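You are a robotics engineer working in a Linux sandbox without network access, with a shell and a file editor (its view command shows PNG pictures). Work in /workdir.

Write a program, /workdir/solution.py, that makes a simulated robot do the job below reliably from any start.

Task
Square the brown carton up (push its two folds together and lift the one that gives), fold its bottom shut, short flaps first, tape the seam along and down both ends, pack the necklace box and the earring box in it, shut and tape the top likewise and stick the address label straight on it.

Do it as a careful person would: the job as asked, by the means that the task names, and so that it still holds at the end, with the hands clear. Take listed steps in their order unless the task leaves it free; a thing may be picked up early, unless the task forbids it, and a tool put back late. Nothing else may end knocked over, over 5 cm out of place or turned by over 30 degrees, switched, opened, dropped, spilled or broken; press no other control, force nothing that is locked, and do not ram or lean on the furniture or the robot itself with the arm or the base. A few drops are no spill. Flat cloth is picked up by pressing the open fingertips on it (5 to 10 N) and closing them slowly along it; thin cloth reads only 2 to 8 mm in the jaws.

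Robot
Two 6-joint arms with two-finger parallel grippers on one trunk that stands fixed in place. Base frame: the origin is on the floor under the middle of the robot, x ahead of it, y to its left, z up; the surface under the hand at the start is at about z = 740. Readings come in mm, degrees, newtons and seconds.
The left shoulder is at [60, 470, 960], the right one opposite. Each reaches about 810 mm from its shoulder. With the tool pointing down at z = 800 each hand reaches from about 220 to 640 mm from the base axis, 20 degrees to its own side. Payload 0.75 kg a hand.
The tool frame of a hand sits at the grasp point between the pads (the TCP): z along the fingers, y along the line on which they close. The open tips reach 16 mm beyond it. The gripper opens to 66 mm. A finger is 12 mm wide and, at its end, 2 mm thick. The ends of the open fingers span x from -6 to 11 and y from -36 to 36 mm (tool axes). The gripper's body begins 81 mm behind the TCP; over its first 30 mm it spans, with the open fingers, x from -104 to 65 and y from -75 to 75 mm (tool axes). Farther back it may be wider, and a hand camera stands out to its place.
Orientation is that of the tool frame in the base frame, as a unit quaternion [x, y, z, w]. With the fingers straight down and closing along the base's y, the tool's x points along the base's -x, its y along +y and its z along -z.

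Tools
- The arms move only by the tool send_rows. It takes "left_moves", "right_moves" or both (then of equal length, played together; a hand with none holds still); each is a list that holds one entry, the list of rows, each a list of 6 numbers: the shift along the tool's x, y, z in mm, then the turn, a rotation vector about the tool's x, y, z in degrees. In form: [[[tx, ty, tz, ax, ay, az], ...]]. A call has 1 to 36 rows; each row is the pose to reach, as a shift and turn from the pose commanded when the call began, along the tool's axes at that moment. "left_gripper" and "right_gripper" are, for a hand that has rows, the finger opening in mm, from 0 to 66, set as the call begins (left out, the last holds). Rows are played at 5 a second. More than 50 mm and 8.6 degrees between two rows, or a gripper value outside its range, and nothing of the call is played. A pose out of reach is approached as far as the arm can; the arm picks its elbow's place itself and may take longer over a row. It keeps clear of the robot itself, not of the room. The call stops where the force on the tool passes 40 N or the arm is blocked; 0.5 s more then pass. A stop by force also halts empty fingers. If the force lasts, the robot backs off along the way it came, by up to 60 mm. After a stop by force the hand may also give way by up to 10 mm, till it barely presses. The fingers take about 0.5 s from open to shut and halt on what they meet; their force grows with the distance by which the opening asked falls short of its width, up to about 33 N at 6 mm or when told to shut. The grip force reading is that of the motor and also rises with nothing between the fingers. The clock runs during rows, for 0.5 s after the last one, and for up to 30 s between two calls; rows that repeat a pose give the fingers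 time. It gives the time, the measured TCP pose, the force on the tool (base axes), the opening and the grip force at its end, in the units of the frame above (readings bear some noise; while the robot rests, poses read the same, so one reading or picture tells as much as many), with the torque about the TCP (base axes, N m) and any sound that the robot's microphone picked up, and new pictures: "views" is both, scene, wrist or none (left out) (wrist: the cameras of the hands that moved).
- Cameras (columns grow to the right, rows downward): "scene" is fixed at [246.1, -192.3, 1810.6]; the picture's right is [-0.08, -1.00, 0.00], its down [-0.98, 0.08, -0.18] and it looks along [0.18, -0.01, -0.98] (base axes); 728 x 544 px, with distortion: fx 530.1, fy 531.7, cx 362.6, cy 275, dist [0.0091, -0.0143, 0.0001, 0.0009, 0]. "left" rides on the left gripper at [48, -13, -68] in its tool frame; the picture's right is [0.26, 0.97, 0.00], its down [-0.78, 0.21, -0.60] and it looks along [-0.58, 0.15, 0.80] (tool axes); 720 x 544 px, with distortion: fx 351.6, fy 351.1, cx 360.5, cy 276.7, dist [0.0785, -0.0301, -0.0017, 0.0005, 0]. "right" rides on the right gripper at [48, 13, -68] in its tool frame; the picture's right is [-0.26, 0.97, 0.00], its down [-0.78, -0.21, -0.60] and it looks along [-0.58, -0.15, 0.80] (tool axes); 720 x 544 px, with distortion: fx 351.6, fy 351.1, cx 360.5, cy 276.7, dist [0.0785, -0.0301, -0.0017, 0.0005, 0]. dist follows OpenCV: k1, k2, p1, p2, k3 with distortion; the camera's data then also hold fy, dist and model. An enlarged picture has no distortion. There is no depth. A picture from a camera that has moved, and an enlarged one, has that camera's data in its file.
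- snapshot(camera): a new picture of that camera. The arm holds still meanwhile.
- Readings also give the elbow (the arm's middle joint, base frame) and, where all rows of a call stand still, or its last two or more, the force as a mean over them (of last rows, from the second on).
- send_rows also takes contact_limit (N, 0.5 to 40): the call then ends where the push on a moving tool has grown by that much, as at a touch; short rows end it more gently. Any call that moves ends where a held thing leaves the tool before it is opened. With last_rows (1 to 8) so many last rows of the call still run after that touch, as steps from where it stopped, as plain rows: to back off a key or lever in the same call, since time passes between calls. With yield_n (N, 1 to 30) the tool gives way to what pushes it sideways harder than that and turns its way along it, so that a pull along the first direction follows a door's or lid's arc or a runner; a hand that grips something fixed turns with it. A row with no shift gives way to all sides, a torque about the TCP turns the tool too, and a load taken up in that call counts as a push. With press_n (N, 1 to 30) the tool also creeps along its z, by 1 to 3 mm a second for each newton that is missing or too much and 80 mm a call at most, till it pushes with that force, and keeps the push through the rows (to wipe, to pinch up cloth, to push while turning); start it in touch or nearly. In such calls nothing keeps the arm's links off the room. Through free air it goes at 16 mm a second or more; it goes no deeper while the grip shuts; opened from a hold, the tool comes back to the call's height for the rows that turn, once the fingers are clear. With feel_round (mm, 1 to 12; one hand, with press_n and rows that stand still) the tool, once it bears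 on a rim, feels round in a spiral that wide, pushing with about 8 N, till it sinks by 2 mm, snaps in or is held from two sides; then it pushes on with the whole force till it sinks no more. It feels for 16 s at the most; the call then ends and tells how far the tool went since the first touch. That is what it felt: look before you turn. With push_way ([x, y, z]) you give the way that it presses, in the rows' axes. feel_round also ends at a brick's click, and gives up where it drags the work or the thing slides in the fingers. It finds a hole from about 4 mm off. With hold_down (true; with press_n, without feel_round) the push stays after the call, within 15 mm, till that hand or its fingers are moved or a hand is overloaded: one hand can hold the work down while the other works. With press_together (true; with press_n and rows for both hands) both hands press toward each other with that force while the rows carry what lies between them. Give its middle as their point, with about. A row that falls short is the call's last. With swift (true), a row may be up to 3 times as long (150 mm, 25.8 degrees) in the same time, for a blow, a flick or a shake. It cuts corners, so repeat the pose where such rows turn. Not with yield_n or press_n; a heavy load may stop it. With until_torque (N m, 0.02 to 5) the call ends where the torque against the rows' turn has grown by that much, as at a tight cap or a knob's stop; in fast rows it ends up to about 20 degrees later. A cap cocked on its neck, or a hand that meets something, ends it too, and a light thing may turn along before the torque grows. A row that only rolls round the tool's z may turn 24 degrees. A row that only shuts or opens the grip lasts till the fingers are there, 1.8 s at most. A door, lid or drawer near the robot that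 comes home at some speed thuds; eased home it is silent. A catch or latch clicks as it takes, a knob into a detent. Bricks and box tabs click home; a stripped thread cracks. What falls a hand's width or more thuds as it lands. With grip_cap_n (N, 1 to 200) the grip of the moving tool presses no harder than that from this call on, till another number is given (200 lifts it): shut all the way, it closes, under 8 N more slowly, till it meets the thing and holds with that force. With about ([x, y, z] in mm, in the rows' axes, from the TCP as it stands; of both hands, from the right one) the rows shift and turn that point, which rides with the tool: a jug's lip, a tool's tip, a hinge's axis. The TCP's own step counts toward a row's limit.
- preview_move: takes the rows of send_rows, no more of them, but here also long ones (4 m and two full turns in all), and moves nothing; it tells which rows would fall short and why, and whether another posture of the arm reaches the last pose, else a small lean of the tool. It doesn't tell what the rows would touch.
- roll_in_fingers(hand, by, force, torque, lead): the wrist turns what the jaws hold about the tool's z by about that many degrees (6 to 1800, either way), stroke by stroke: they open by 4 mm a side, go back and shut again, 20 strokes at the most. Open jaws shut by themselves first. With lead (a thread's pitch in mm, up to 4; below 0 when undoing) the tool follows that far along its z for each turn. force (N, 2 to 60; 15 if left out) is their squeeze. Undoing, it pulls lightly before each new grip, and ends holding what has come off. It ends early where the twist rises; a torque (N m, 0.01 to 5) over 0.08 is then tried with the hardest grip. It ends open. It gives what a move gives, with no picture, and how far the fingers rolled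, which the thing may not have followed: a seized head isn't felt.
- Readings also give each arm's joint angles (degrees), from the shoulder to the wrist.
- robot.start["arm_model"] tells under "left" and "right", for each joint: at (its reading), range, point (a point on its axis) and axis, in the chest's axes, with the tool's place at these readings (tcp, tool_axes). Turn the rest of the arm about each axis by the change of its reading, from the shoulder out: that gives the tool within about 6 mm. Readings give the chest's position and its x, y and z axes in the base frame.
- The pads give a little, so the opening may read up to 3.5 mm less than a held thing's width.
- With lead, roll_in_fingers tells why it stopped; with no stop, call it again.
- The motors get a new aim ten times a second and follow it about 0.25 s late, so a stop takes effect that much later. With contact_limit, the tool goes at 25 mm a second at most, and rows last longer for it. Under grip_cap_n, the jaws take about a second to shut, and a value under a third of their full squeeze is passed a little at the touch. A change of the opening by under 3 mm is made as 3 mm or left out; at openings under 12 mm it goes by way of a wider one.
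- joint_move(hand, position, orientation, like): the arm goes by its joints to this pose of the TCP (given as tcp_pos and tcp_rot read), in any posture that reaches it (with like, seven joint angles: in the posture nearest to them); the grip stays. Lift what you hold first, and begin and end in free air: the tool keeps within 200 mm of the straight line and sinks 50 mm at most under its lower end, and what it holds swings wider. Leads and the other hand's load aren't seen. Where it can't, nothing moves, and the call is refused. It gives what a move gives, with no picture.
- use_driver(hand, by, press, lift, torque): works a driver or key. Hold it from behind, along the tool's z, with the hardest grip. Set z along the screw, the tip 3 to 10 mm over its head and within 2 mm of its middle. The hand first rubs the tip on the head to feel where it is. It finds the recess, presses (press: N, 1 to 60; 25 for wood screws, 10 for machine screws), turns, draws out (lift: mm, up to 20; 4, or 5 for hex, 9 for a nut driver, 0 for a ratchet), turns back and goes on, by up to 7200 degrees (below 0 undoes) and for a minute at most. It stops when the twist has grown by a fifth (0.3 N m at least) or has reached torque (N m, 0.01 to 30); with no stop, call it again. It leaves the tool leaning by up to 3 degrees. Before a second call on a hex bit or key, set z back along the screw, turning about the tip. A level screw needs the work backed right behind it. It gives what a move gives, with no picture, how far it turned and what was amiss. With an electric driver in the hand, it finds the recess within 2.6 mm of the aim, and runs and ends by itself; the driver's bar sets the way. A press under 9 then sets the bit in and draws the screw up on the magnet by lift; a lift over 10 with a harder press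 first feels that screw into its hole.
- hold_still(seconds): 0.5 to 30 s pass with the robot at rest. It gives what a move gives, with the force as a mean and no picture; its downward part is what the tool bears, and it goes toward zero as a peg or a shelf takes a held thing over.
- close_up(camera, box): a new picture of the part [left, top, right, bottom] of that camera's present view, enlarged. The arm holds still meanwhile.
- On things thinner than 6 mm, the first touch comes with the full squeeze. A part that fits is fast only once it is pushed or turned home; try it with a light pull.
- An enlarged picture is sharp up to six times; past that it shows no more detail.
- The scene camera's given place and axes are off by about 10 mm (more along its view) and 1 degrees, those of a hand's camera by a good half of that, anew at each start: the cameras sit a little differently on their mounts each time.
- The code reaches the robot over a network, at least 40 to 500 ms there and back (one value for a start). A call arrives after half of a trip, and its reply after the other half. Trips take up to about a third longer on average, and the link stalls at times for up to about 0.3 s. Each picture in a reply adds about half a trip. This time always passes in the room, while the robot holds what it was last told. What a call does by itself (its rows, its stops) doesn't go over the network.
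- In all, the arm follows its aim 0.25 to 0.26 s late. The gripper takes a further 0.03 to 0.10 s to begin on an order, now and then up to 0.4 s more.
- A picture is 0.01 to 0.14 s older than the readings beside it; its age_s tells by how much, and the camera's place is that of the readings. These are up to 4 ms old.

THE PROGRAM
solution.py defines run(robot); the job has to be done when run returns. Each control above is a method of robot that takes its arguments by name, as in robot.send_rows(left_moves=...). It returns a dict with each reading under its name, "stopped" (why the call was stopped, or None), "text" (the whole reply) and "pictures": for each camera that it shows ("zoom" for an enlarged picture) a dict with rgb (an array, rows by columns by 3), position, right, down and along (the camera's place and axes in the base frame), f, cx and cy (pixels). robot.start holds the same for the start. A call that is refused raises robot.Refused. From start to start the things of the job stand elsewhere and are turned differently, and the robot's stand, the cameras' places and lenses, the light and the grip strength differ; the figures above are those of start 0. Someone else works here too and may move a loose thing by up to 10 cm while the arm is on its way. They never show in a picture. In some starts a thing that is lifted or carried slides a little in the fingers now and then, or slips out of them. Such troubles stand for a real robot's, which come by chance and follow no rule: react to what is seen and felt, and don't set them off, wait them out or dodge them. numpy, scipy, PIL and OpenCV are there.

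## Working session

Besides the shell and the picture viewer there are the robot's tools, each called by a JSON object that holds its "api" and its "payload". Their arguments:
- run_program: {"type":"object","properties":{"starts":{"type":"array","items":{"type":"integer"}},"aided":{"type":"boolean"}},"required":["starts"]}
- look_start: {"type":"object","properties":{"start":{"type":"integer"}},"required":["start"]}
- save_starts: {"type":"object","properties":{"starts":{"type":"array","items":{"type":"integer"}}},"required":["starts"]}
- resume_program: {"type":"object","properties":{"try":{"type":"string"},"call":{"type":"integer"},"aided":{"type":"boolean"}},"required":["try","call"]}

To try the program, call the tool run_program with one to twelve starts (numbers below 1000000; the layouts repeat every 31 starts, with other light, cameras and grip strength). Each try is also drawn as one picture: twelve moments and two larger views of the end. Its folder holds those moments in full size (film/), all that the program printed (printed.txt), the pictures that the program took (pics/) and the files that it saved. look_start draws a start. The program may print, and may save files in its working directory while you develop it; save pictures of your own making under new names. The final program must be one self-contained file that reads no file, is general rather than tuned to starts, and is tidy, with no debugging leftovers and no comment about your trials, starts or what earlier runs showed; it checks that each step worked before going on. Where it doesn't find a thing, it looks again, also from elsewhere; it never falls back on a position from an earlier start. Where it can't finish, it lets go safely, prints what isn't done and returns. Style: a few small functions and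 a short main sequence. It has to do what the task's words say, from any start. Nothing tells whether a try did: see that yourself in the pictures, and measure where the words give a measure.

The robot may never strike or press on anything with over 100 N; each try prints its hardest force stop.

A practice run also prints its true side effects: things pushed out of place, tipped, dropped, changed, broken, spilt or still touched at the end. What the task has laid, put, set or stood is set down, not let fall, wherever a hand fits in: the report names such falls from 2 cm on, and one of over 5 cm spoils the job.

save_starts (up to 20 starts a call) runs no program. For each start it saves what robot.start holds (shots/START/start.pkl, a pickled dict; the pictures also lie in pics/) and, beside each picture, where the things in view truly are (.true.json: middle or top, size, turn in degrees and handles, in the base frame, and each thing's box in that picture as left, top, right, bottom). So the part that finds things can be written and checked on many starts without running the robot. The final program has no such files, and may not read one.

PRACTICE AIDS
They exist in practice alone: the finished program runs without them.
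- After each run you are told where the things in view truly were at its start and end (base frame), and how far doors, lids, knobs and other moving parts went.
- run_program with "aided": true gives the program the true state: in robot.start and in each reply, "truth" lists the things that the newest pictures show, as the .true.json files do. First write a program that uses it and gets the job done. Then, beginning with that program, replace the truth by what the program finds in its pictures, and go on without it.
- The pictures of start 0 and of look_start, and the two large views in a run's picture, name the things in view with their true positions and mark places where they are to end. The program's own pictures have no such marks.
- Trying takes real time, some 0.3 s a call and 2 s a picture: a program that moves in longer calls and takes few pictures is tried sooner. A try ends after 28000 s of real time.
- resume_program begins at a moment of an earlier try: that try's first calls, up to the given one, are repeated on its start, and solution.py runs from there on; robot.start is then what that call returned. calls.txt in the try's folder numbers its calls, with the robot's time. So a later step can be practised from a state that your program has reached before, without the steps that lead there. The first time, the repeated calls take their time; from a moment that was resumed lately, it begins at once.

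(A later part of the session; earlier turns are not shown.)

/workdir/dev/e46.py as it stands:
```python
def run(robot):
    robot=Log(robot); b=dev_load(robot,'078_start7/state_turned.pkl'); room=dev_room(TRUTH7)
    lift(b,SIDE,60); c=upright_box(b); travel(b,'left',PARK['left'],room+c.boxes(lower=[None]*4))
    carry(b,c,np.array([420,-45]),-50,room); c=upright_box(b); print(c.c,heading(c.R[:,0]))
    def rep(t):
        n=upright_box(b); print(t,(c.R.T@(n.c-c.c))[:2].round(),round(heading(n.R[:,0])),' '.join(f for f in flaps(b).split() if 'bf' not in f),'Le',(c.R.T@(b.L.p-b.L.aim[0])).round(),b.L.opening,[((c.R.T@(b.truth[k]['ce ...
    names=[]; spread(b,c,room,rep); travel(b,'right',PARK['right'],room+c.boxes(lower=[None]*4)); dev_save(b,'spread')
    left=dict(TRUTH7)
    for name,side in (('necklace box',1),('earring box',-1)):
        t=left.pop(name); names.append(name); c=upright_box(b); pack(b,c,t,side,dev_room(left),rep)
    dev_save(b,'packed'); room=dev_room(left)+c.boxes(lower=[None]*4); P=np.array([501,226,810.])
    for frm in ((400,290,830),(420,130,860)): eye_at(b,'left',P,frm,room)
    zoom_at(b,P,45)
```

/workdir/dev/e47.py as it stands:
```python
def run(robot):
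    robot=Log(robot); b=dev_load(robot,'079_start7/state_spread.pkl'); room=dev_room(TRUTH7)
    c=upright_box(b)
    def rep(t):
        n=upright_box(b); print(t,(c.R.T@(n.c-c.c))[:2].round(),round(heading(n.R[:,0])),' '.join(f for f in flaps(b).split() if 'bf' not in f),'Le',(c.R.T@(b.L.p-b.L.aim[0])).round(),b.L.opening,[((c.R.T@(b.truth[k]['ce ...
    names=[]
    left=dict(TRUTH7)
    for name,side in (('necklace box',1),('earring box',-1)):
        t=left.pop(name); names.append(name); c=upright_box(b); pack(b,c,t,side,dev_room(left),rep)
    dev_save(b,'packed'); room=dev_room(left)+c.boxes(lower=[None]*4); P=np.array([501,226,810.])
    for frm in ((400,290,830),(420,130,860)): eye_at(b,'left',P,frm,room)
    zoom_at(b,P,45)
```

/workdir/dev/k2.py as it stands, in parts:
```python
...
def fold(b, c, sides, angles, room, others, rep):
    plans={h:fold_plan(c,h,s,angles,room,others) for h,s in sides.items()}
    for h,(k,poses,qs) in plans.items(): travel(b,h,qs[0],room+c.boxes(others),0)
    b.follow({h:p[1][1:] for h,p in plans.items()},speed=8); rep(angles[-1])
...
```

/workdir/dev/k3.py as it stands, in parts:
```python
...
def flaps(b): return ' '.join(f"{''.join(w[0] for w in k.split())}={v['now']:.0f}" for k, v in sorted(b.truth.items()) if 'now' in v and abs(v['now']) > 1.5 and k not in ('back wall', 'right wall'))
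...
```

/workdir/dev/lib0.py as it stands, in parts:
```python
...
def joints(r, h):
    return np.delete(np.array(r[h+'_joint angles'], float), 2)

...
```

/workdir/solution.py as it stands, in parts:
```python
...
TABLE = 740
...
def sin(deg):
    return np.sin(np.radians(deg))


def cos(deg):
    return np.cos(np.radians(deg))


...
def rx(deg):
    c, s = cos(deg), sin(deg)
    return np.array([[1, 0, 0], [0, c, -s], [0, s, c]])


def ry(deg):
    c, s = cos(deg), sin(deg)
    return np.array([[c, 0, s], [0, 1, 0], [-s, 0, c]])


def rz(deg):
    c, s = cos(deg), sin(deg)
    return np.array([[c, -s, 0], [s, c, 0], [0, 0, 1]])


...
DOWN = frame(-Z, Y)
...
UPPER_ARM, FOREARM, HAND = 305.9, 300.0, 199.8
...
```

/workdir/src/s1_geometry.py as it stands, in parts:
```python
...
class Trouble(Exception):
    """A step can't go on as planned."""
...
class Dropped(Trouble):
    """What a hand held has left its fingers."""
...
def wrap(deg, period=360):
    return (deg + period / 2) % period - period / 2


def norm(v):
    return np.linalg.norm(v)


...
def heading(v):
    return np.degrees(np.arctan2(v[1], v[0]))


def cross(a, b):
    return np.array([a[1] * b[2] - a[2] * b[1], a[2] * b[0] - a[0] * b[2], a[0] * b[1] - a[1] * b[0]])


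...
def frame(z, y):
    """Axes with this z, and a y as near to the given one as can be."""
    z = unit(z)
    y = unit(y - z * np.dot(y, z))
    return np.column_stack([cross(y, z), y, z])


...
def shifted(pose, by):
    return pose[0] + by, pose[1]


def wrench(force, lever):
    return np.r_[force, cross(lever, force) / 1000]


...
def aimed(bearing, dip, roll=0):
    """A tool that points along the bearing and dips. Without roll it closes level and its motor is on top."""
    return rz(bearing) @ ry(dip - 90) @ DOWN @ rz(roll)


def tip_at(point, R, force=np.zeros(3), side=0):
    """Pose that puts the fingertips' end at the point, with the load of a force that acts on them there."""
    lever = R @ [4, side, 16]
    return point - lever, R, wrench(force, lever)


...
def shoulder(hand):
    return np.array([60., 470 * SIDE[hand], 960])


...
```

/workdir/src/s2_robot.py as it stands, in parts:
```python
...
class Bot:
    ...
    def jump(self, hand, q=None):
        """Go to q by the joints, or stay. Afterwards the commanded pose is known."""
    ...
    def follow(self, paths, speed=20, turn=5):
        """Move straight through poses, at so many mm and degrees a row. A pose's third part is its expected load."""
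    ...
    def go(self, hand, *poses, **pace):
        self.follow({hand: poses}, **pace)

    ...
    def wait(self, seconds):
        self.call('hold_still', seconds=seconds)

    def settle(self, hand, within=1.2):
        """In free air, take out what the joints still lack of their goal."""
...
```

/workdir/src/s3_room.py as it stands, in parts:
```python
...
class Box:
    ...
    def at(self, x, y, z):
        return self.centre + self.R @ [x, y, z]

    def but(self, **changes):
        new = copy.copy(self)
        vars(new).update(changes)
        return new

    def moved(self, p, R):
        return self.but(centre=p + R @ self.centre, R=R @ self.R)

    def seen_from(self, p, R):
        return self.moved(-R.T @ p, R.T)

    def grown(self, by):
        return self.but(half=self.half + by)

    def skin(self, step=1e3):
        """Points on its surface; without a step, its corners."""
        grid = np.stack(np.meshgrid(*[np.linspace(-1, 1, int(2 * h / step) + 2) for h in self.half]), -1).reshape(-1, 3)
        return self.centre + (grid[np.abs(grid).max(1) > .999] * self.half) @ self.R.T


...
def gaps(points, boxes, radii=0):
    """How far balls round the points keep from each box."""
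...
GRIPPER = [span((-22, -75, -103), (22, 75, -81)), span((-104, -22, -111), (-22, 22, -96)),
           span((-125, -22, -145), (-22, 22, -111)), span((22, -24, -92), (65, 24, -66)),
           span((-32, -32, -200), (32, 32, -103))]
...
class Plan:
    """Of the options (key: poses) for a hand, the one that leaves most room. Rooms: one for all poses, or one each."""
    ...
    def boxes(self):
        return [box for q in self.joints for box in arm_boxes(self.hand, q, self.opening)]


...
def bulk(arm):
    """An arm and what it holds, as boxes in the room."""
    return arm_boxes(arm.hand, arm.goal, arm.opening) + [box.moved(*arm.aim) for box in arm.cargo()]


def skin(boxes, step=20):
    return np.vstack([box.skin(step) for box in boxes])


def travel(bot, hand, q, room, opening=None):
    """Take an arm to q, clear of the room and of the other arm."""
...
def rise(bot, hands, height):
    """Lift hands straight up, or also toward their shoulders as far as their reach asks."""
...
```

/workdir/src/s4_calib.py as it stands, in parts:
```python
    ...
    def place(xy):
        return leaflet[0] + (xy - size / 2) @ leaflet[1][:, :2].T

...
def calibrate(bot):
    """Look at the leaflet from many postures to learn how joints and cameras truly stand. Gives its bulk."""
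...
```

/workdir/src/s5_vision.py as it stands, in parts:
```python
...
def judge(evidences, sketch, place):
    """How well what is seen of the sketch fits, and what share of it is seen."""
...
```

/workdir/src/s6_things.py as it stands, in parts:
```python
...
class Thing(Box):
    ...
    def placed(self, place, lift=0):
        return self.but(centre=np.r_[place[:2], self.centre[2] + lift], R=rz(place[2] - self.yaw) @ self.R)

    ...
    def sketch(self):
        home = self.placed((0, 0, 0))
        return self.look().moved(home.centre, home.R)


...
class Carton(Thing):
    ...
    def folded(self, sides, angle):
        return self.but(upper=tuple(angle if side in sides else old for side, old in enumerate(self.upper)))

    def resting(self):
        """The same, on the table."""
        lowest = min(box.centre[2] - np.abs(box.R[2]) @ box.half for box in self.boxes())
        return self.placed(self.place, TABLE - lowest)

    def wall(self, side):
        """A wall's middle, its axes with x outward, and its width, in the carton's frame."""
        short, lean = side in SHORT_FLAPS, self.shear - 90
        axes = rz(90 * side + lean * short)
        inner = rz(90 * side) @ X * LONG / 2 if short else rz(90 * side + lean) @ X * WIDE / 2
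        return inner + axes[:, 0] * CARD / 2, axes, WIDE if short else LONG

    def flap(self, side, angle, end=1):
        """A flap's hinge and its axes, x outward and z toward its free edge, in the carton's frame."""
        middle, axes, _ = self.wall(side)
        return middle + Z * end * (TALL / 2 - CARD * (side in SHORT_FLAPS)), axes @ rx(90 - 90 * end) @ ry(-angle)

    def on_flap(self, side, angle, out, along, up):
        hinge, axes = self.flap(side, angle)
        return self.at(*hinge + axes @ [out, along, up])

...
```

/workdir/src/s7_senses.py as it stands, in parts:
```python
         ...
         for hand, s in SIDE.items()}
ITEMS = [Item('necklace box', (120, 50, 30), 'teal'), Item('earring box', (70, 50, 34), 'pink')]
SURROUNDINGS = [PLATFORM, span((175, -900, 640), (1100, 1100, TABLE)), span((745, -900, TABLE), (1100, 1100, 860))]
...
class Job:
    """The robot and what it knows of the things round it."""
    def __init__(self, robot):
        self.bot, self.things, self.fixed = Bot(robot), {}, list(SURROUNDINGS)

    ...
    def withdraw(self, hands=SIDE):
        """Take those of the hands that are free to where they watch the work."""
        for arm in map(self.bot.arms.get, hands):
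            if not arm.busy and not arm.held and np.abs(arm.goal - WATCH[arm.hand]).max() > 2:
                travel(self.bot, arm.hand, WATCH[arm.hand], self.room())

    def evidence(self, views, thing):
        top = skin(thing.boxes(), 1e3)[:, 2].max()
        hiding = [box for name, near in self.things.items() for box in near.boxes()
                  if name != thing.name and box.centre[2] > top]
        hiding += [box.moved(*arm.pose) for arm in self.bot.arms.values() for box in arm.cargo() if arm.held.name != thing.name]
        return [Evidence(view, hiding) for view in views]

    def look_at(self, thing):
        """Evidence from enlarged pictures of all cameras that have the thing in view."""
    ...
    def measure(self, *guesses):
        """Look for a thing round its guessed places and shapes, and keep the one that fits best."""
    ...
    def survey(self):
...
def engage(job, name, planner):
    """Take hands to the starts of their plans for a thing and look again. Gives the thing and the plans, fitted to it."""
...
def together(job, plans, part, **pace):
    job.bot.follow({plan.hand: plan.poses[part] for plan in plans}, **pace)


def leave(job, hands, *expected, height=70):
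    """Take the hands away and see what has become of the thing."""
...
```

```bash
cd /workdir; cat > src/s8_a_carton.py <<'E'
# ---------------------------------------------------------------- where to work

def clearance(things, room):
    return gaps(skin([box for thing in things for box in thing.boxes()], 40), room).min()


def lack(have, need):
    return max(0, need - have)


def blend(thing, place, shares=(0, .33, .66, 1), lift=0):
    """The thing on its way to a place."""
    step = np.r_[place[:2] - thing.place[:2], wrap(place[2] - thing.yaw)]
    return [thing.placed(thing.place + step * share, lift) for share in shares]


def near(thing, place, within, turn):
    return norm(thing.place[:2] - place[:2]) < within and abs(wrap(thing.yaw - place[2])) < turn


def cheapest(cost, *ranges):
    return np.array(min(itertools.product(*ranges), key=lambda place: cost(np.array(place))), float)


def choose_places(job):
    """Places for squaring the carton, for folding and taping it, and for turning it over, clear of what stays."""
    flat = job.carton
    stays = [box for name in ('label feeder', 'tape gun') for box in job.things[name].boxes()] + [job.leaflet]
    erect = flat.but(shear=90, R=np.eye(3)).resting()

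    def squaring(place):
        carton = flat.placed(place)
        tools = [box.moved(*pose[:2]) for pose in (anchor(carton, 10, 0), notch(carton, 2, 12)) for box in GRIPPER]
        return (np.abs(place - [470, -90, -90]) @ [.5, .1, 1] + 3 * lack(gaps(skin(tools), stays).min(), 15)
                + 4 * lack(clearance([carton], stays), 15) + 2 * lack(place[0], job.front + 100))

    def working(place):
        return (np.abs(place - [415, -50, -50]) @ [1, .7, 4] + 3 * lack(clearance([erect.placed(place)], stays), 45)
                + 3 * lack(place[0], job.front + 75))

    def turning(place):
        steps = somersault(erect.placed(place).folded(range(4), 90), -1)[::2]
        tool = [box.moved(*spindle(steps[-1], 'left', 0, 0, 30)[:2]) for box in GRIPPER]
        return (np.abs(place - [410, -60, -86]) @ [1, .5, 3] + 3 * lack(clearance(steps, stays), 25)
                + 3 * lack(gaps(skin(tool), stays).min(), 12) + 3 * lack(place[0], job.front + 55))

    job.squaring_place = cheapest(squaring, range(425, 501, 15), range(-270, -60, 15), (-100, -90, -80))
    job.work_place = cheapest(working, range(375, 456, 10), range(-140, -20, 10), (-60, -50))
    job.turning_place = cheapest(turning, range(365, 456, 15), range(-150, -20, 15), (-86, -78))
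    squared, turned = flat.placed(job.squaring_place), somersault(erect.placed(job.turning_place), -1)
    tools = anchor(squared, 10, 0), spindle(turned[-1], 'left', 0, 0, 30)
    return ([box.grown(15) for thing in blend(flat, job.squaring_place)[1:] + turned for box in thing.boxes()]
            + [box.moved(*pose[:2]).grown(15) for pose in tools for box in GRIPPER]
            + [erect.placed(place).grown(45) for place in (job.work_place, job.turning_place)])


# ---------------------------------------------------------------- the two small boxes

def item_grip(item, height=0, lean=16):
    return item.at(-4, 0, item.half[2] - 1) + Z * height, item.R @ aimed(0, 90 - lean)


def pick_item(job, name, leans=(16,)):
    bot = job.bot

    def planner(item):
        options = {(turn, lean): [item_grip(item.placed(item.place + [0, 0, turn]), height, lean) for height in (70, 25, 0)]
                   for turn in (0, 180) for lean in leans}
        return [Plan('left', options, 66, job.room(name), cost=lambda _, lean: lean / 2)]

    item, plan = engage(job, name, planner)
    bot.go('left', plan.poses[1])
    bot.settle('left')
    bot.go('left', plan.poses[2], speed=8)
    bot.grip('left', 0)
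    if abs(bot.left.opening + 2 - 2 * item.half[1]) > 5:
        raise Trouble(f'the {name} is not between the fingers')
    item = job.things.pop(name).placed(item.place + [0, 0, plan.key[0]])
    bot.left.held = item.seen_from(*bot.left.pose)
    bot.go('left', plan.poses[0])


def holding(held, thing, height=0):
    """Tool pose that brings what is held to where the thing is, or above it."""
    R = thing.R @ held.R.T
    return thing.centre + Z * height - R @ held.centre, R


def set_item_down(job, keep_out):
    """Stand the box that the left hand holds on a free part of the table."""
    bot, held = job.bot, job.bot.left.held
    item = held.but(centre=Z * (TABLE + held.half[2]), R=np.eye(3))
    room = job.room()
    things = [box for thing in job.things.values() for box in thing.boxes()]

    def cost(place):
        there = item.placed(place)
        corners = there.skin()
        return (4 * lack(clearance([there], keep_out), 5) + 4 * lack(clearance([there], things), 30)
                + 4 * lack(corners[:, 0].min(), job.front + 5) + 4 * lack(job.left_edge + 15, corners[:, 1].max())
                + 4 * lack(570, norm(item_grip(there)[0] - item_grip(there)[1][:, 2] * HAND - shoulder('left')))
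                + .05 * norm(place[:2] - [job.front + 110, job.left_edge - 50]))

    item = item.placed(cheapest(cost, range(job.front + 30, 640, 20), range(0, job.left_edge, 15), (0, -45, -90)))
    plan = Plan('left', {(): [holding(held, item, height) for height in (70, 20, 0)]}, 50, room)
    travel(bot, 'left', plan.joints[0], room)
    bot.go('left', plan.poses[1])
    bot.settle('left')
    bot.go('left', plan.poses[2], speed=5)
    bot.grip('left', 66)
    bot.left.held = None
    leave(job, ['left'], item)


def clear_the_way(job, keep_out):
    """Move the small boxes that lie where the carton or the hands will need room."""
    for name in sorted((item.name for item in ITEMS), key=lambda name: -job.things[name].centre[1]):
        if clearance([job.things[name]], keep_out) < -4:
            pick_item(job, name, (16, 32, 45))
            set_item_down(job, keep_out)


def pack_item(job, name, side):
    """Lay a box in the carton beside the seam. It goes in tilted, so that the gripper clears the flaps."""
    bot = job.bot
    pick_item(job, name)
    held = bot.left.held

    def inside(carton):
        height = 2 * CARD + 1 + held.half[1] * sin(16) + held.half[2] * cos(16)
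        return held.but(centre=carton.at(0, side * 29, height - TOP), R=carton.R @ rx(side * 16))

    def planner(carton):
        p, R = holding(held, inside(carton))
        poses = [(p + Z * 185, R @ ry(-14))] + [(p + Z * height, R) for height in (120, 40, 0)]
        return [Plan('left', {(): poses}, 50, job.room())]

    carton, plan = engage(job, 'carton', planner)
    bot.go('left', plan.poses[1])
    bot.settle('left')
    bot.go('left', *plan.poses[2:], speed=8)
    bot.grip('left', 60)
    bot.left.held = None
    p, R = plan.poses[-1]
    bot.go('left', (p - R[:, 2] * 15, R), plan.poses[2], plan.poses[0], speed=10)
    job.packed[name] = held.but(centre=np.array([0, side * 34, 2 * CARD + held.half[2] - TOP]), R=np.eye(3))
    job.withdraw()


# ---------------------------------------------------------------- squaring the carton and standing it up

def drag_flat(job):
    """Slide the flat carton to its place under two pressing fingertips."""
    bot, force = job.bot, 7

    def press(carton, hand, x, z, dip, roll, height=0, force=0):
        point = np.r_[carton.at(x, 0, z)[:2], TABLE + 10 + height]
        return tip_at(point, aimed(heading(job.carton.at(x, 0, z) - shoulder(hand)), dip, roll), Z * force)

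    def planner(carton):
        way = blend(carton, job.squaring_place)
        return [Plan(hand, {key: [press(carton, hand, *key, 40)] + [press(step, hand, *key) for step in way]
                            for key in itertools.product(xs, (-30, 30, -100, 100), (90, 75, 60, 50), (0, 90, -90))},
                     0, job.room('carton'), cost=lambda x, z, dip, roll: (90 - dip) * (.3 if roll else .5) + abs(z) / 10)
                for hand, xs in (('left', (-150, -90)), ('right', (150, 110)))]

    carton, *plans = engage(job, 'carton', planner)
    way = blend(carton, job.squaring_place)
    for steps, *bearing in (([carton], 2, 0), ([carton], 0, force), (way[1:], 0, force), (way[-1:], 0, 0)):
        bot.follow({plan.hand: [press(step, plan.hand, *plan.key, *bearing) for step in steps] for plan in plans},
                   speed=7, turn=3)
    leave(job, SIDE, way[-1], height=50)


def fold_frame(carton):
    """Middle of the lowest wall of a lying carton, on the table, and the way along it."""
    along = carton.R[:, 0]
    return np.r_[carton.centre[:2], TABLE] - along * WIDE / 2 * cos(carton.shear) + carton.R[:, 2] * 30, along


def anchor(carton, gap, force, height=0):
    """Left fingertips on the table against the lower left fold."""
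    origin, along = fold_frame(carton)
    return tip_at(origin - along * (LONG / 2 + 1 + gap) + Z * height, frame(along * sin(42) - Z * cos(42), along), -along * force)


def notch(carton, angle, gap=0, push=0, down=0):
    """Right hand, open, with the tip of its outer finger in the right fold, which has come round by the angle."""
    origin, along = fold_frame(carton)
    outward = along * cos(angle) + Z * sin(angle)
    point = origin + along * (LONG / 2 + gap) + Z * CARD + outward * WIDE
    return tip_at(point, frame(-along * sin(27) - Z * cos(27), -along), along * push + outward * down, -33)


def square_up(job):
    """Push the folds together and lift the right one round, well past square, since the card springs back."""
    bot = job.bot

    def planner(carton):
        first, room = carton.shear, job.room('carton')
        lefts = [anchor(carton, 20, 0, 50), anchor(carton, 9, 0)]
        rights = [shifted(notch(carton, first, 13), Z * 50)] + [notch(carton, angle, 13) for angle in (first, 45, 90, 140)]
        return [Plan('left', {(): lefts}, 0, room), Plan('right', {(): rights}, 66, room)]

    carton, *plans = engage(job, 'carton', planner)
    first = carton.shear
    bot.follow({'left': [anchor(carton, 9, 0, 6), anchor(carton, 4, 0)],
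                'right': [notch(carton, first, gap) for gap in (13, 6)]}, speed=6)
    bot.settle('right', .7)
    bot.follow({'left': [anchor(carton, 0, 1, -1)], 'right': [notch(carton, first, 0, 1)]}, speed=3)
    for angles, speed in (([first] + list(range(5, 16, 5)), 4), (range(22, 41, 9), 8), (range(50, 91, 10), 10)):
        angles = [angle for angle in angles if angle >= first]
        pushes = np.interp(angles, (15, 40, 90), (16, 7, 3))
        if angles:
            bot.follow({'left': [anchor(carton, 0, max(push, 7), -1) for push in pushes],
                        'right': [notch(carton, angle, 0, push) for angle, push in zip(angles, pushes)]}, speed=speed)
    bot.go('right', notch(carton, 90, down=8))
    bot.go('left', anchor(carton, 25, 0, 10), anchor(carton, 80, 0, 90))
    bot.go('right', *(notch(carton, angle, down=8) for angle in range(100, 141, 10)), speed=8)
    bot.wait(5)
    bot.go('right', *(notch(carton, angle, down=(angle - 90) / 10) for angle in (130, 120, 110)), speed=8)
    bot.go('right', shifted(notch(carton, 110), Z * 30), speed=8)
    along = carton.R[:, 0] * WIDE / 2
    leave(job, ['right'], *(carton.moved(along * (cos(shear) - cos(first)), np.eye(3)).but(shear=shear).resting()
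                            for shear in (92, 66, 40, 10)), height=40)


def flap_grip(carton, side, depth, along, slant, flip):
    """Jaws on the free edge of a long flap."""
    hinge, axes = carton.flap(side, carton.upper[side])
    return carton.at(*hinge + axes @ [0, along, FLAP - depth]), carton.R @ axes @ rx(slant) @ frame(-Z, X * flip)


def move_by_flap(job, side, ways, slants):
    """Take the carton by a long flap with the right hand and move it along the best of the ways."""
    bot = job.bot

    def planner(carton):
        room, options = job.room('carton'), {}
        for way in ways(carton):
            tight = 2 * lack(clearance(way[1:-1], room[len(SURROUNDINGS):]), 20)
            for key in itertools.product((0, -20), slants, (1, -1)):
                options[(tight, way[-1], *key)] = ([flap_grip(carton, side, -25, *key)] + [flap_grip(step, side, 11, *key) for step in way]
                                                   + [flap_grip(way[-1], side, -30, *key)])
        return [Plan('right', options, 30, room, cost=lambda tight, *_: tight)]

    carton, plan = engage(job, 'carton', planner)
    bot.go('right', plan.poses[1], speed=8)
    bot.settle('right')
    bot.grip('right', 0)
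    if not 1 < bot.right.opening < 6:
        raise Trouble('the flap is not between the fingers')
    bot.go('right', *plan.poses[2:-2], speed=12)
    bot.go('right', plan.poses[-2], speed=6)
    bot.grip('right', 30)
    bot.go('right', plan.poses[-1], speed=10)
    leave(job, ['right'], plan.key[1], height=30)


def stand_up(job):
    """Tip the lying carton onto its top flaps."""
    def ways(carton):
        for x, y in itertools.product({max(x, job.front + 70) for x in (385, 415)}, (-110, -160, -220)):
            yield [step.but(R=step.R @ rx(-angle)).placed(step.place, lift) for angle, lift in
                   ((0, 0), (10, 55), (25, 100), (45, 120), (65, 120), (90, 100), (90, 47))
                   for step in blend(carton, np.array([x, y, -88]), [angle / 90])]

    move_by_flap(job, 1, ways, (0, 10, 20))


def carry(job, place):
    move_by_flap(job, 3, lambda carton: [[carton] + blend(carton, place, lift=22) + [carton.placed(place)]], (-10, 0, 10, 20))


# ---------------------------------------------------------------- moving the carton between two hands

def clasp(job, way, grasp, keys, openings):
    """Press on both short walls and move the carton through the poses of a way."""
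    bot = job.bot

    def planner(carton):
        steps = way(carton)
        stages = [(steps[0], 30)] + [(step, 0) for step in steps] + [(steps[-1], 30)]
        rooms = [job.room('carton') + step.boxes() for step, _ in stages]
        return [Plan(hand, {key: [grasp(step, hand, *key, gap) for step, gap in stages] for key in keys[hand]},
                     openings[hand], rooms) for hand in SIDE]

    carton, *plans = engage(job, 'carton', planner)
    steps = way(carton)
    for part, gap, force, speed in ((steps[:1], 3, 0, 6), (steps[:1], 0, 12, 6), (steps[1:-1], 0, 12, 9),
                                    (steps[-1:], 0, 12, 6), (steps[-1:], 0, 0, 6), (steps[-1:], 30, 0, 8)):
        bot.follow({plan.hand: [grasp(step, plan.hand, *plan.key, gap, force) for step in part] for plan in plans},
                   speed=speed, turn=4)
    return steps[-1]


def on_end(carton, hand, R, z, gap, force):
    outward = -SIDE[hand] * carton.R[:, 0]
    return tip_at(carton.at(0, 0, z) + outward * (END + gap), R, outward * force)


def slide_shut(job, place):
    """Carry the carton level when its flaps give no hold."""
    def grasp(carton, hand, bearing, dip, roll, gap, force=0):
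        return on_end(carton, hand, aimed(bearing, dip, roll), -5, gap + 3, force)

    keys = {hand: list(itertools.product(bearings, (35, 45, 55), (0, 180)))
            for hand, bearings in (('left', (-60, -75, -90)), ('right', (80, 95, 110)))}
    end = clasp(job, lambda carton: [carton] + blend(carton, place, lift=20) + [carton.placed(place)], grasp, keys,
                {'left': 0, 'right': 0})
    leave(job, SIDE, end)


def somersault(carton, way):
    return [carton.but(R=carton.R @ rx(way * angle)).resting().moved(Z * lift, np.eye(3)) for angle, lift in
            ((0, 0), (0, 15), (20, 18), (45, 20), (70, 40), (90, 60), (110, 50), (135, 35), (160, 30), (180, 25), (180, 0))]


def spindle(carton, hand, flip, roll, gap, force=0):
    """The left fingertips as a fixed point to turn about; the open right hand as a chuck that turns the carton."""
    if hand == 'left':
        return on_end(carton, hand, aimed(carton.yaw, 13, roll), -13, gap + 3, force)
    tilt = np.interp(carton.R[2, 2], (-1, -.9, .7, 1), (-10, -4, 3, 15))
    return on_end(carton, hand, carton.R @ ry(-tilt) @ frame(-X, Y * flip), -13, gap + 5 * abs(sin(tilt)), force)


def turn_over(job):
    keys = {'left': [(1, 0), (1, 180)], 'right': [(1, 0), (-1, 0)]}
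    end = clasp(job, lambda carton: somersault(carton, -1), spindle, keys, {'left': 0, 'right': 66})
    leave(job, SIDE, end.but(R=rz(end.yaw), upper=(0, 0, 0, 0), lower=(90, 90, 90, 90)))


# ---------------------------------------------------------------- folding the flaps

def push_plan(job, carton, hand, side, stages, bearings, dips, room=()):
    """Closed fingertips through stages (the flap's angle; out, along and up on it), clear of the other hand's half."""
    outward = carton.R @ carton.wall(side)[1][:, 0]
    room = job.room('carton') + [Box(carton.centre - outward * 100 + Z * 200, frame(outward, Z), (260, 400, 200)), *room]
    first, last = stages[0][0], stages[-1][0]
    options = {(bearing, dip, roll): [tip_at(carton.on_flap(side, *stage), aimed(
        heading(-outward) + bearing, dip[0] + (dip[1] - dip[0]) * (stage[0] - first) / (last - first), roll)) for stage in stages]
        for bearing in bearings for dip in dips for roll in (0, 90, 180, -90)}
    return Plan(hand, options, 0, [room + carton.folded([side], stage[0]).boxes() for stage in stages])


def fold_plan(job, carton, hand, side, last, along=0, room=()):
    angles = np.linspace(min(carton.upper[side], 45), last, 8)
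    stages = [(angles[0], 27, along, 55)] + [(angle, CARD / 2, along, 55) for angle in angles]
    dips = ((45, 60), (55, 70), (60, 80)) if last > 100 else ((35, 45), (45, 55), (55, 65))
    return push_plan(job, carton, hand, side, stages, (-40, -20, 0, 20, 40, 55, 70), dips, room)


def fold_short_flaps(job):
    carton, *plans = engage(job, 'carton', lambda carton: [fold_plan(job, carton, 'left', 2, 122), fold_plan(job, carton, 'right', 0, 122)])
    together(job, plans, slice(1, None), speed=8)
    leave(job, SIDE, carton.folded(SHORT_FLAPS, 62), height=80)


def crimp(job, side):
    """Squeeze a short flap down toward its wall till the crease has set."""
    bot = job.bot

    def planner(carton):
        Q = carton.R @ rz(90 * side)
        options = {(y, lean, flip): [tip_at(carton.centre + Q @ [x, y, z], Q @ frame(-Z, X * flip) @ ry(-lean))
                                     for x, z in ((98, 109), (94, 16), (102, 16))]
                   for y in (-20, 0, 20) for lean in (0, 10, 20, -10, -20) for flip in (1, -1)}
        return [Plan('right', options, 66, job.room('carton') + carton.folded([side], None).boxes())]

    carton, plan = engage(job, 'carton', planner)
    bot.go('right', *plan.poses[1:], speed=10)
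    bot.grip('right', 14)
    bot.wait(12)
    bot.grip('right', 66)
    leave(job, ['right'], carton.folded([side], 88), height=95)


def spread_long_flaps(job):
    """Bend the long flaps outward, to make room for the gripper."""
    def planner(carton):
        return [push_plan(job, carton, hand, side, [(first, -24, 0, 105), (first, -24, 0, 58)] + [
            (angle, -10, 0, 58) for angle in np.linspace(first, -48, 4)[1:]], range(-90, 91, 30), ((55, 55), (65, 65), (75, 75)))
            for hand, side in zip(SIDE, LONG_FLAPS) for first in [carton.upper[side]]]

    carton, *plans = engage(job, 'carton', planner)
    together(job, plans, slice(1, None), speed=8)
    job.bot.follow({plan.hand: [shifted(plan.poses[-1], Z * 50 - carton.R[:, 1] * SIDE[plan.hand] * 12)] for plan in plans}, speed=10)
    leave(job, SIDE, carton.folded(LONG_FLAPS, -15), height=30)


def bear_down(job, force):
    """Have the left hand press on the carton where it is, and stay there."""
    p, R = job.bot.left.aim
    job.bot.go('left', (p, R, wrench(Z * force, R @ [4, 0, 16])), speed=4)
    job.bot.left.busy = True


def seam_plan(job, carton):
    """The open left hand comes in over the flap that has sprung up and lands astride the seam, clear of the gun's way."""
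    carton = carton.folded(range(4), 90)
    room = job.room('carton') + carton.boxes() + gun_room(carton, (15, 66, 25), (15, 110, 25))
    return Plan('left', {(bearing, dip, roll): [tip_at(carton.at(-70, y, TOP + z), aimed(carton.yaw + bearing, dip, roll))
                                                for y, z in ((16, 77), (16, 47), (8, 22), (0, 0))]
                         for bearing in (0, -15, -30) for dip in (38, 45, 52, 60) for roll in (0, 180)}, 66, room)


def shut_long_flaps(job):
    """Fold both long flaps and leave the left hand holding them shut."""
    bot = job.bot

    def planner(carton):
        return [fold_plan(job, carton, 'left', 1, 92), fold_plan(job, carton, 'right', 3, 92, 12, seam_plan(job, carton).boxes())]

    carton, *plans = engage(job, 'carton', planner)
    together(job, plans, slice(1, None), speed=8)
    bot.right.busy = True
    rise(bot, ['left'], 80)
    job.things['carton'] = carton.folded([0, 2, 3], 90).folded([1], 45)
    carton, plan = engage(job, 'carton', lambda carton: [seam_plan(job, carton)])
    bot.go('left', *plan.poses[1:], speed=8)
    bear_down(job, 13)
    bot.right.busy = False
    leave(job, ['right'], carton.folded(range(4), 90), height=80)


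E
cat > src/s8_b_tape.py <<'E'
# ---------------------------------------------------------------- the tape gun

PADS = np.array([4, 0, 8.])
GUN_HELD = Gun().but(centre=PADS + ry(-53) @ [85, 18, 0], R=ry(-53))
AXLE = TOP + 12
WALL = END + 12


def gun_way(gun, raised, lean, height=0):
    """The right hand on the handle, with the gun raised by so many degrees about its roller."""
    R = gun.R @ ry(-lean) @ DOWN
    return gun.at(148, -18, -29) + gun.R @ ry(raised) @ [-233, 0, 29] - R @ PADS + Z * height, R


def take_gun(job):
    """Grip the handle and stand the gun up on its roller, so that it hangs in the fingers at a slant."""
    bot = job.bot
    gun, plan = engage(job, 'tape gun', lambda gun: [
        Plan('right', {(): [gun_way(gun, 0, 0, height) for height in (100, 35, 0)]}, 66, job.room('tape gun'))])
    bot.go('right', *plan.poses[1:])
    bot.settle('right')
    bot.grip('right', 0)
    bot.grip('right', 0)
    if not 18 < bot.right.opening < 27:
        raise Trouble('the handle is not between the fingers')
    bot.go('right', *(gun_way(gun, *step) for step in ((15, 20), (30, 55), (42, 80), (50, 78), (62, 66))), speed=12, turn=4)
    bot.right.held = GUN_HELD
    del job.things['tape gun']
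    bot.go('right', gun_way(gun, 62, 66, 50), (gun_way(gun, 62, 66, 110)[0], gun_way(gun, 0, 37)[1]), speed=10, turn=3)


def put_gun_back(job):
    bot, gun = job.bot, job.gun_home
    bot.go('right', (gun_way(gun, 62, 66, 110)[0], gun_way(gun, 0, 37)[1]), gun_way(gun, 62, 66, 40), speed=15, turn=3)
    bot.go('right', gun_way(gun, 62, 66), speed=6)
    bot.right.held = None
    job.things['tape gun'] = gun
    bot.go('right', *(gun_way(gun, *step) for step in ((50, 72), (38, 66), (26, 45), (13, 20), (0, 0))), speed=10, turn=4)
    bot.grip('right', 66)
    leave(job, ['right'], gun, height=100)


def see_gun_seat(job):
    """See how the gun has slid and turned in the plane between the fingers."""
    arm = job.bot.right
    gun = arm.held.moved(*arm.pose)
    plane = gun.centre, gun.R @ rx(-90)
    evidences = [evidence.seen_from(*plane) for evidence in job.look_at(gun)]
    gun = fit(evidences, gun.seen_from(*plane), 25, 15)
    if judge(evidences, gun.sketch(), gun.place)[0] < .1:
        raise Dropped('the tape gun is not seen in the hand')
    arm.held = gun.moved(*plane).seen_from(*arm.pose)


def roller_at(carton, held, x, z, tilt, y=0, force=(0, 0)):
    """Tool pose and load with the roller's axle at x, z of the carton, pushed back by a force along x and z."""
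    G, force = carton.R @ ry(tilt) @ np.column_stack([-Z, -X, Y]), carton.R @ [force[0], 0, force[1]]
    grip = held.R.T @ (PADS - held.centre)
    lever = G @ (ROLLER - grip)
    prying = (cross(lever, force) + cross(G @ (held.middle - grip), -Z * held.weight)) @ G[:, 2] / 1000
    R = G @ rz(-4.5 * np.tanh(prying / .9) - .3 * prying) @ held.R.T
    return carton.at(x, y, z) - lever - R @ PADS, R, wrench(force, lever + R @ PADS)


def gun_room(carton, *stations):
    return [box.moved(*roller_at(carton, GUN_HELD, *station)[:2]) for station in stations for box in GUN_HELD.boxes() + GRIPPER]


def roll(job, *stations, **pace):
    """Take the roller through stations. Gives how often tape was heard to come off."""
    bot, before = job.bot, len(job.bot.sounds)
    bot.go('right', *(roller_at(job.carton, bot.right.held, *station) for station in stations), **pace)
    return bot.sounds[before:].count('rip')


def roll_on_wall(job, way, heights, tilt):
    """Run the roller along a short wall, harder each time, till the tape is heard to come off."""
    heard = 0
    for force in (9.5, 11, 12.5):
        push = (0, (way * force, 0))
        heard += roll(job, (way * WALL, heights[0], tilt), (way * WALL, heights[0], tilt, *push), speed=5)
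        heard += roll(job, (way * WALL, heights[1], tilt, *push), (way * (WALL + 2), heights[1], tilt), speed=4)
        if heard >= 2:
            return
        roll(job, *((way * (WALL + 14), z, tilt) for z in heights[::-1]), speed=8)
    raise Trouble('no tape came off on the wall')


def roll_on_top(job, first, last, tilts):
    push = (0, (0, 9))
    heard = roll(job, (first, AXLE + 1, tilts[0]), (first, AXLE, tilts[0], *push), (last, AXLE, tilts[1], *push), speed=5)
    if heard < 3:
        raise Trouble('no tape came off on the seam')


def tape_far_half(job):
    """With the flaps held at the near end, tape from the middle of the seam on and down the far wall."""
    shut_long_flaps(job)
    take_gun(job)
    roll(job, (130, 110, 0, -230), (50, 100, 20, -90), (15, 95, 25), turn=3)
    job.bot.settle('right')
    see_gun_seat(job)
    job.measure(job.carton)
    roll_on_top(job, 15, 102, (25, 28))
    roll(job, (104, AXLE + 4, 30), (WALL + 2, AXLE + 2, 42), (WALL + 6, 46, 50), speed=6, turn=3)
    roll_on_wall(job, 1, (46, 2), 50)
    roll(job, (140, 5, 46), (145, 40, 36, -130), (130, 100, 15, -200), speed=10, turn=3)
    job.bot.left.busy = False
    leave(job, ['left'], job.carton, height=80)


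def steady_plan(job, carton):
    """The closed left hand on the flap beside the seam, clear of the gun's way up the near wall."""
    room = job.room() + gun_room(carton, (-140, 0, 0), (-122, 0, 8), (-122, 50, 8))
    return Plan('left', {(x, y, bearing, dip, turn): [tip_at(carton.at(x, y, TOP + z), aimed(carton.yaw + bearing, dip, turn)) for z in (32, 0)]
                         for x in (-50, -25, 0) for y in (25, 40, 55) for bearing in (-35, -50, -65) for dip in (35, 45, 55)
                         for turn in (0, 90, 180, -90)}, 0, room, cost=lambda x, y, *_: y / 2)


def tape_near_half(job):
    """Tape up the near wall and along the seam, onto the first piece."""
    bot = job.bot
    if not bot.right.held:
        take_gun(job)
    carton, plan = engage(job, 'carton', lambda carton: [steady_plan(job, carton)])
    bot.go('left', plan.poses[1], speed=6)
    bear_down(job, 20)
    roll(job, (-30, 90, 0, -140), (-155, 70, 0, -60), (-150, 5, 0), turn=3)
    bot.settle('right')
    see_gun_seat(job)
    roll_on_wall(job, -1, (4, 46), 2)
    roll(job, (-132, 50, 2), speed=4)
    bot.left.busy = False
    bot.go('left', plan.poses[0], shifted(plan.poses[0], carton.R @ [-30, 110, 40]), speed=12)
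    roll(job, (-135, 85, 8), speed=10)
    job.measure(carton)
    roll(job, (-88, 85, 10), speed=10)
    bot.settle('right')
    roll_on_top(job, -88, 30, (10, 15))
    roll(job, (30, AXLE + 4, 15), (40, 100, 15), (130, 100, 0, -230), speed=12, turn=3)


# ---------------------------------------------------------------- the label

def label_grip(label, bearing, dip, turn, gap=0, height=0):
    """The left fingers above and below the free end of a label that lies level."""
    R = label.R @ ry(dip) @ aimed(bearing, 0, turn)
    return tip_at(label.at(-35, -bearing * .3, height) - R[:, 2] * gap, R)


def stick_label(job):
    """Peel the label off, hold it over its flap, dab its far end down, let go of it and dab the rest down."""
    bot = job.bot

    def goal(carton):
        return Box(carton.at(0, 38, TOP), carton.R, (90, 60, 0))

    def planner(feeder):
        return [Plan('left', {key: [label_grip(feeder, key[0], 15, key[1], *back) for back in ((40, 0), (0, 0), (0, 15), (10, 60))]
                              + [label_grip(goal(job.carton), key[0], 24, key[1], 0, height) for height in (74, 8)]
                              for key in itertools.product((-45, -30, -15), (90, -90))}, 30, job.room(),
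                     cost=lambda bearing, _: bearing / 5)]

    feeder, plan = engage(job, 'label feeder', planner)
    bearing, turn = plan.key
    bot.go('left', plan.poses[1], speed=6)
    bot.settle('left', .8)
    bot.grip('left', 0)
    bot.go('left', plan.poses[2], speed=4)
    bot.go('left', plan.poses[3], speed=8)
    bot.left.busy = True
    carton, plan = engage(job, 'carton', lambda carton: [Plan('left', {(): [
        label_grip(goal(carton), bearing, 24, turn, 0, height) for height in (74, 38, 18, 8)]}, 0, job.room())])
    for pose in plan.poses[1:]:
        bot.go('left', pose, speed=5)
        bot.settle('left')
    label, room = goal(carton), job.room()
    dabs = Plan('right', {key: [tip_at(label.at(x, 0, z), aimed(*key)) for x, z in ((30, 33), (30, 3), (-38, 3))]
                          for key in itertools.product((20, 40, 60, 80), (60, 70, 80), (0, 90, 180, -90))},
                0, [room + bulk(bot.left)] * 2 + [room])

    def dab(x, *stages):
        bot.go('right', *(tip_at(label.at(x, 0, z), aimed(*dabs.key), Z * force) for z, force in stages), speed=7)

    travel(bot, 'right', dabs.joints[0], room, 0)
    dab(30, (5, 0), (0, 6))
    bot.right.busy = True
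    bot.grip('left', 10)
    back = -label.R @ rz(bearing) @ X
    bot.go('left', shifted(plan.poses[-1], back * 25), speed=4)
    bot.go('left', shifted(plan.poses[-1], back * 70 + Z * 40), speed=8)
    bot.left.busy = False
    job.withdraw()
    dab(30, (17, 0))
    for x in (38, 15, 0, -14, -28, -38):
        dab(x, (17, 0), (5, 0), (0, 6), (17, 0))
    bot.right.busy = False
    leave(job, ['right'], carton, height=90)


E
cat > src/s9_main.py <<'E'
# ---------------------------------------------------------------- the job

def until(job, done, action, *arguments, tries=3):
    """Repeat an action till its result is seen."""
    for _ in range(tries):
        if done():
            return
        action(job, *arguments)
    if not done():
        raise Trouble(f'{action.__name__.replace("_", " ")} did not work')


def get_ready(job):
    for hand in SIDE:
        job.bot.jump(hand)
    job.leaflet = calibrate(job.bot)
    job.fixed.append(job.leaflet)
    job.survey()


def make_room(job):
    clear_the_way(job, choose_places(job))


def square_carton(job):
    if job.carton.shear < 20:
        until(job, lambda: near(job.carton, job.squaring_place, 18, 7), drag_flat)
    until(job, lambda: abs(job.carton.shear - 90) < 12, square_up)


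def bring_carton(job, place):
    until(job, lambda: not job.carton.lying, stand_up)
    until(job, lambda: near(job.carton, place, 30, 9), carry if job.carton.upper[3] < 30 else slide_shut, place)


def fold_flaps(job):
    bring_carton(job, job.work_place)
    until(job, lambda: min(job.carton.upper[::2]) > 50, fold_short_flaps)
    for side in SHORT_FLAPS:
        until(job, lambda: job.carton.upper[side] > 80, crimp, side)


def turn_carton(job):
    bring_carton(job, job.turning_place)
    turn_over(job)


def open_top(job):
    bring_carton(job, job.work_place)
    until(job, lambda: max(job.carton.upper[1::2]) < -7, spread_long_flaps)


STEPS = [('look round', get_ready), ('make room', make_room), ('square the carton', square_carton),
         ('fold the bottom', fold_flaps), ('tape the far half of the bottom', tape_far_half),
         ('tape the near half of the bottom', tape_near_half), ('put the gun back', put_gun_back),
         ('turn the carton over', turn_carton), ('open the top', open_top),
         ('pack the necklace box', lambda job: pack_item(job, 'necklace box', 1)),
         ('pack the earring box', lambda job: pack_item(job, 'earring box', -1)),
         ('fold the top', fold_flaps), ('tape the far half of the top', tape_far_half),
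         ('tape the near half of the top', tape_near_half), ('put the gun back', put_gun_back),
         ('stick the label on', stick_label)]


def run(robot):
    job = Job(robot)
    for what, step in STEPS:
        step(job)
E
sed -i 's/self.bot, self.things, self.fixed = Bot(robot), {}, list(SURROUNDINGS)/self.bot, self.things, self.fixed, self.packed = Bot(robot), {}, list(SURROUNDINGS), {}/' src/s7_senses.py
sed -n 6,11p dev/e46.py dev/e47.py | cut -c1-200
```

```text
        n=upright_box(b); print(t,(c.R.T@(n.c-c.c))[:2].round(),round(heading(n.R[:,0])),' '.join(f for f in flaps(b).split() if 'bf' not in f),'Le',(c.R.T@(b.L.p-b.L.aim[0])).round(),b.L.opening,[((c
    names=[]; spread(b,c,room,rep); travel(b,'right',PARK['right'],room+c.boxes(lower=[None]*4)); dev_save(b,'spread')
    left=dict(TRUTH7)
    for name,side in (('necklace box',1),('earring box',-1)):
        t=left.pop(name); names.append(name); c=upright_box(b); pack(b,c,t,side,dev_room(left),rep)
    dev_save(b,'packed'); room=dev_room(left)+c.boxes(lower=[None]*4); P=np.array([501,226,810.])
```

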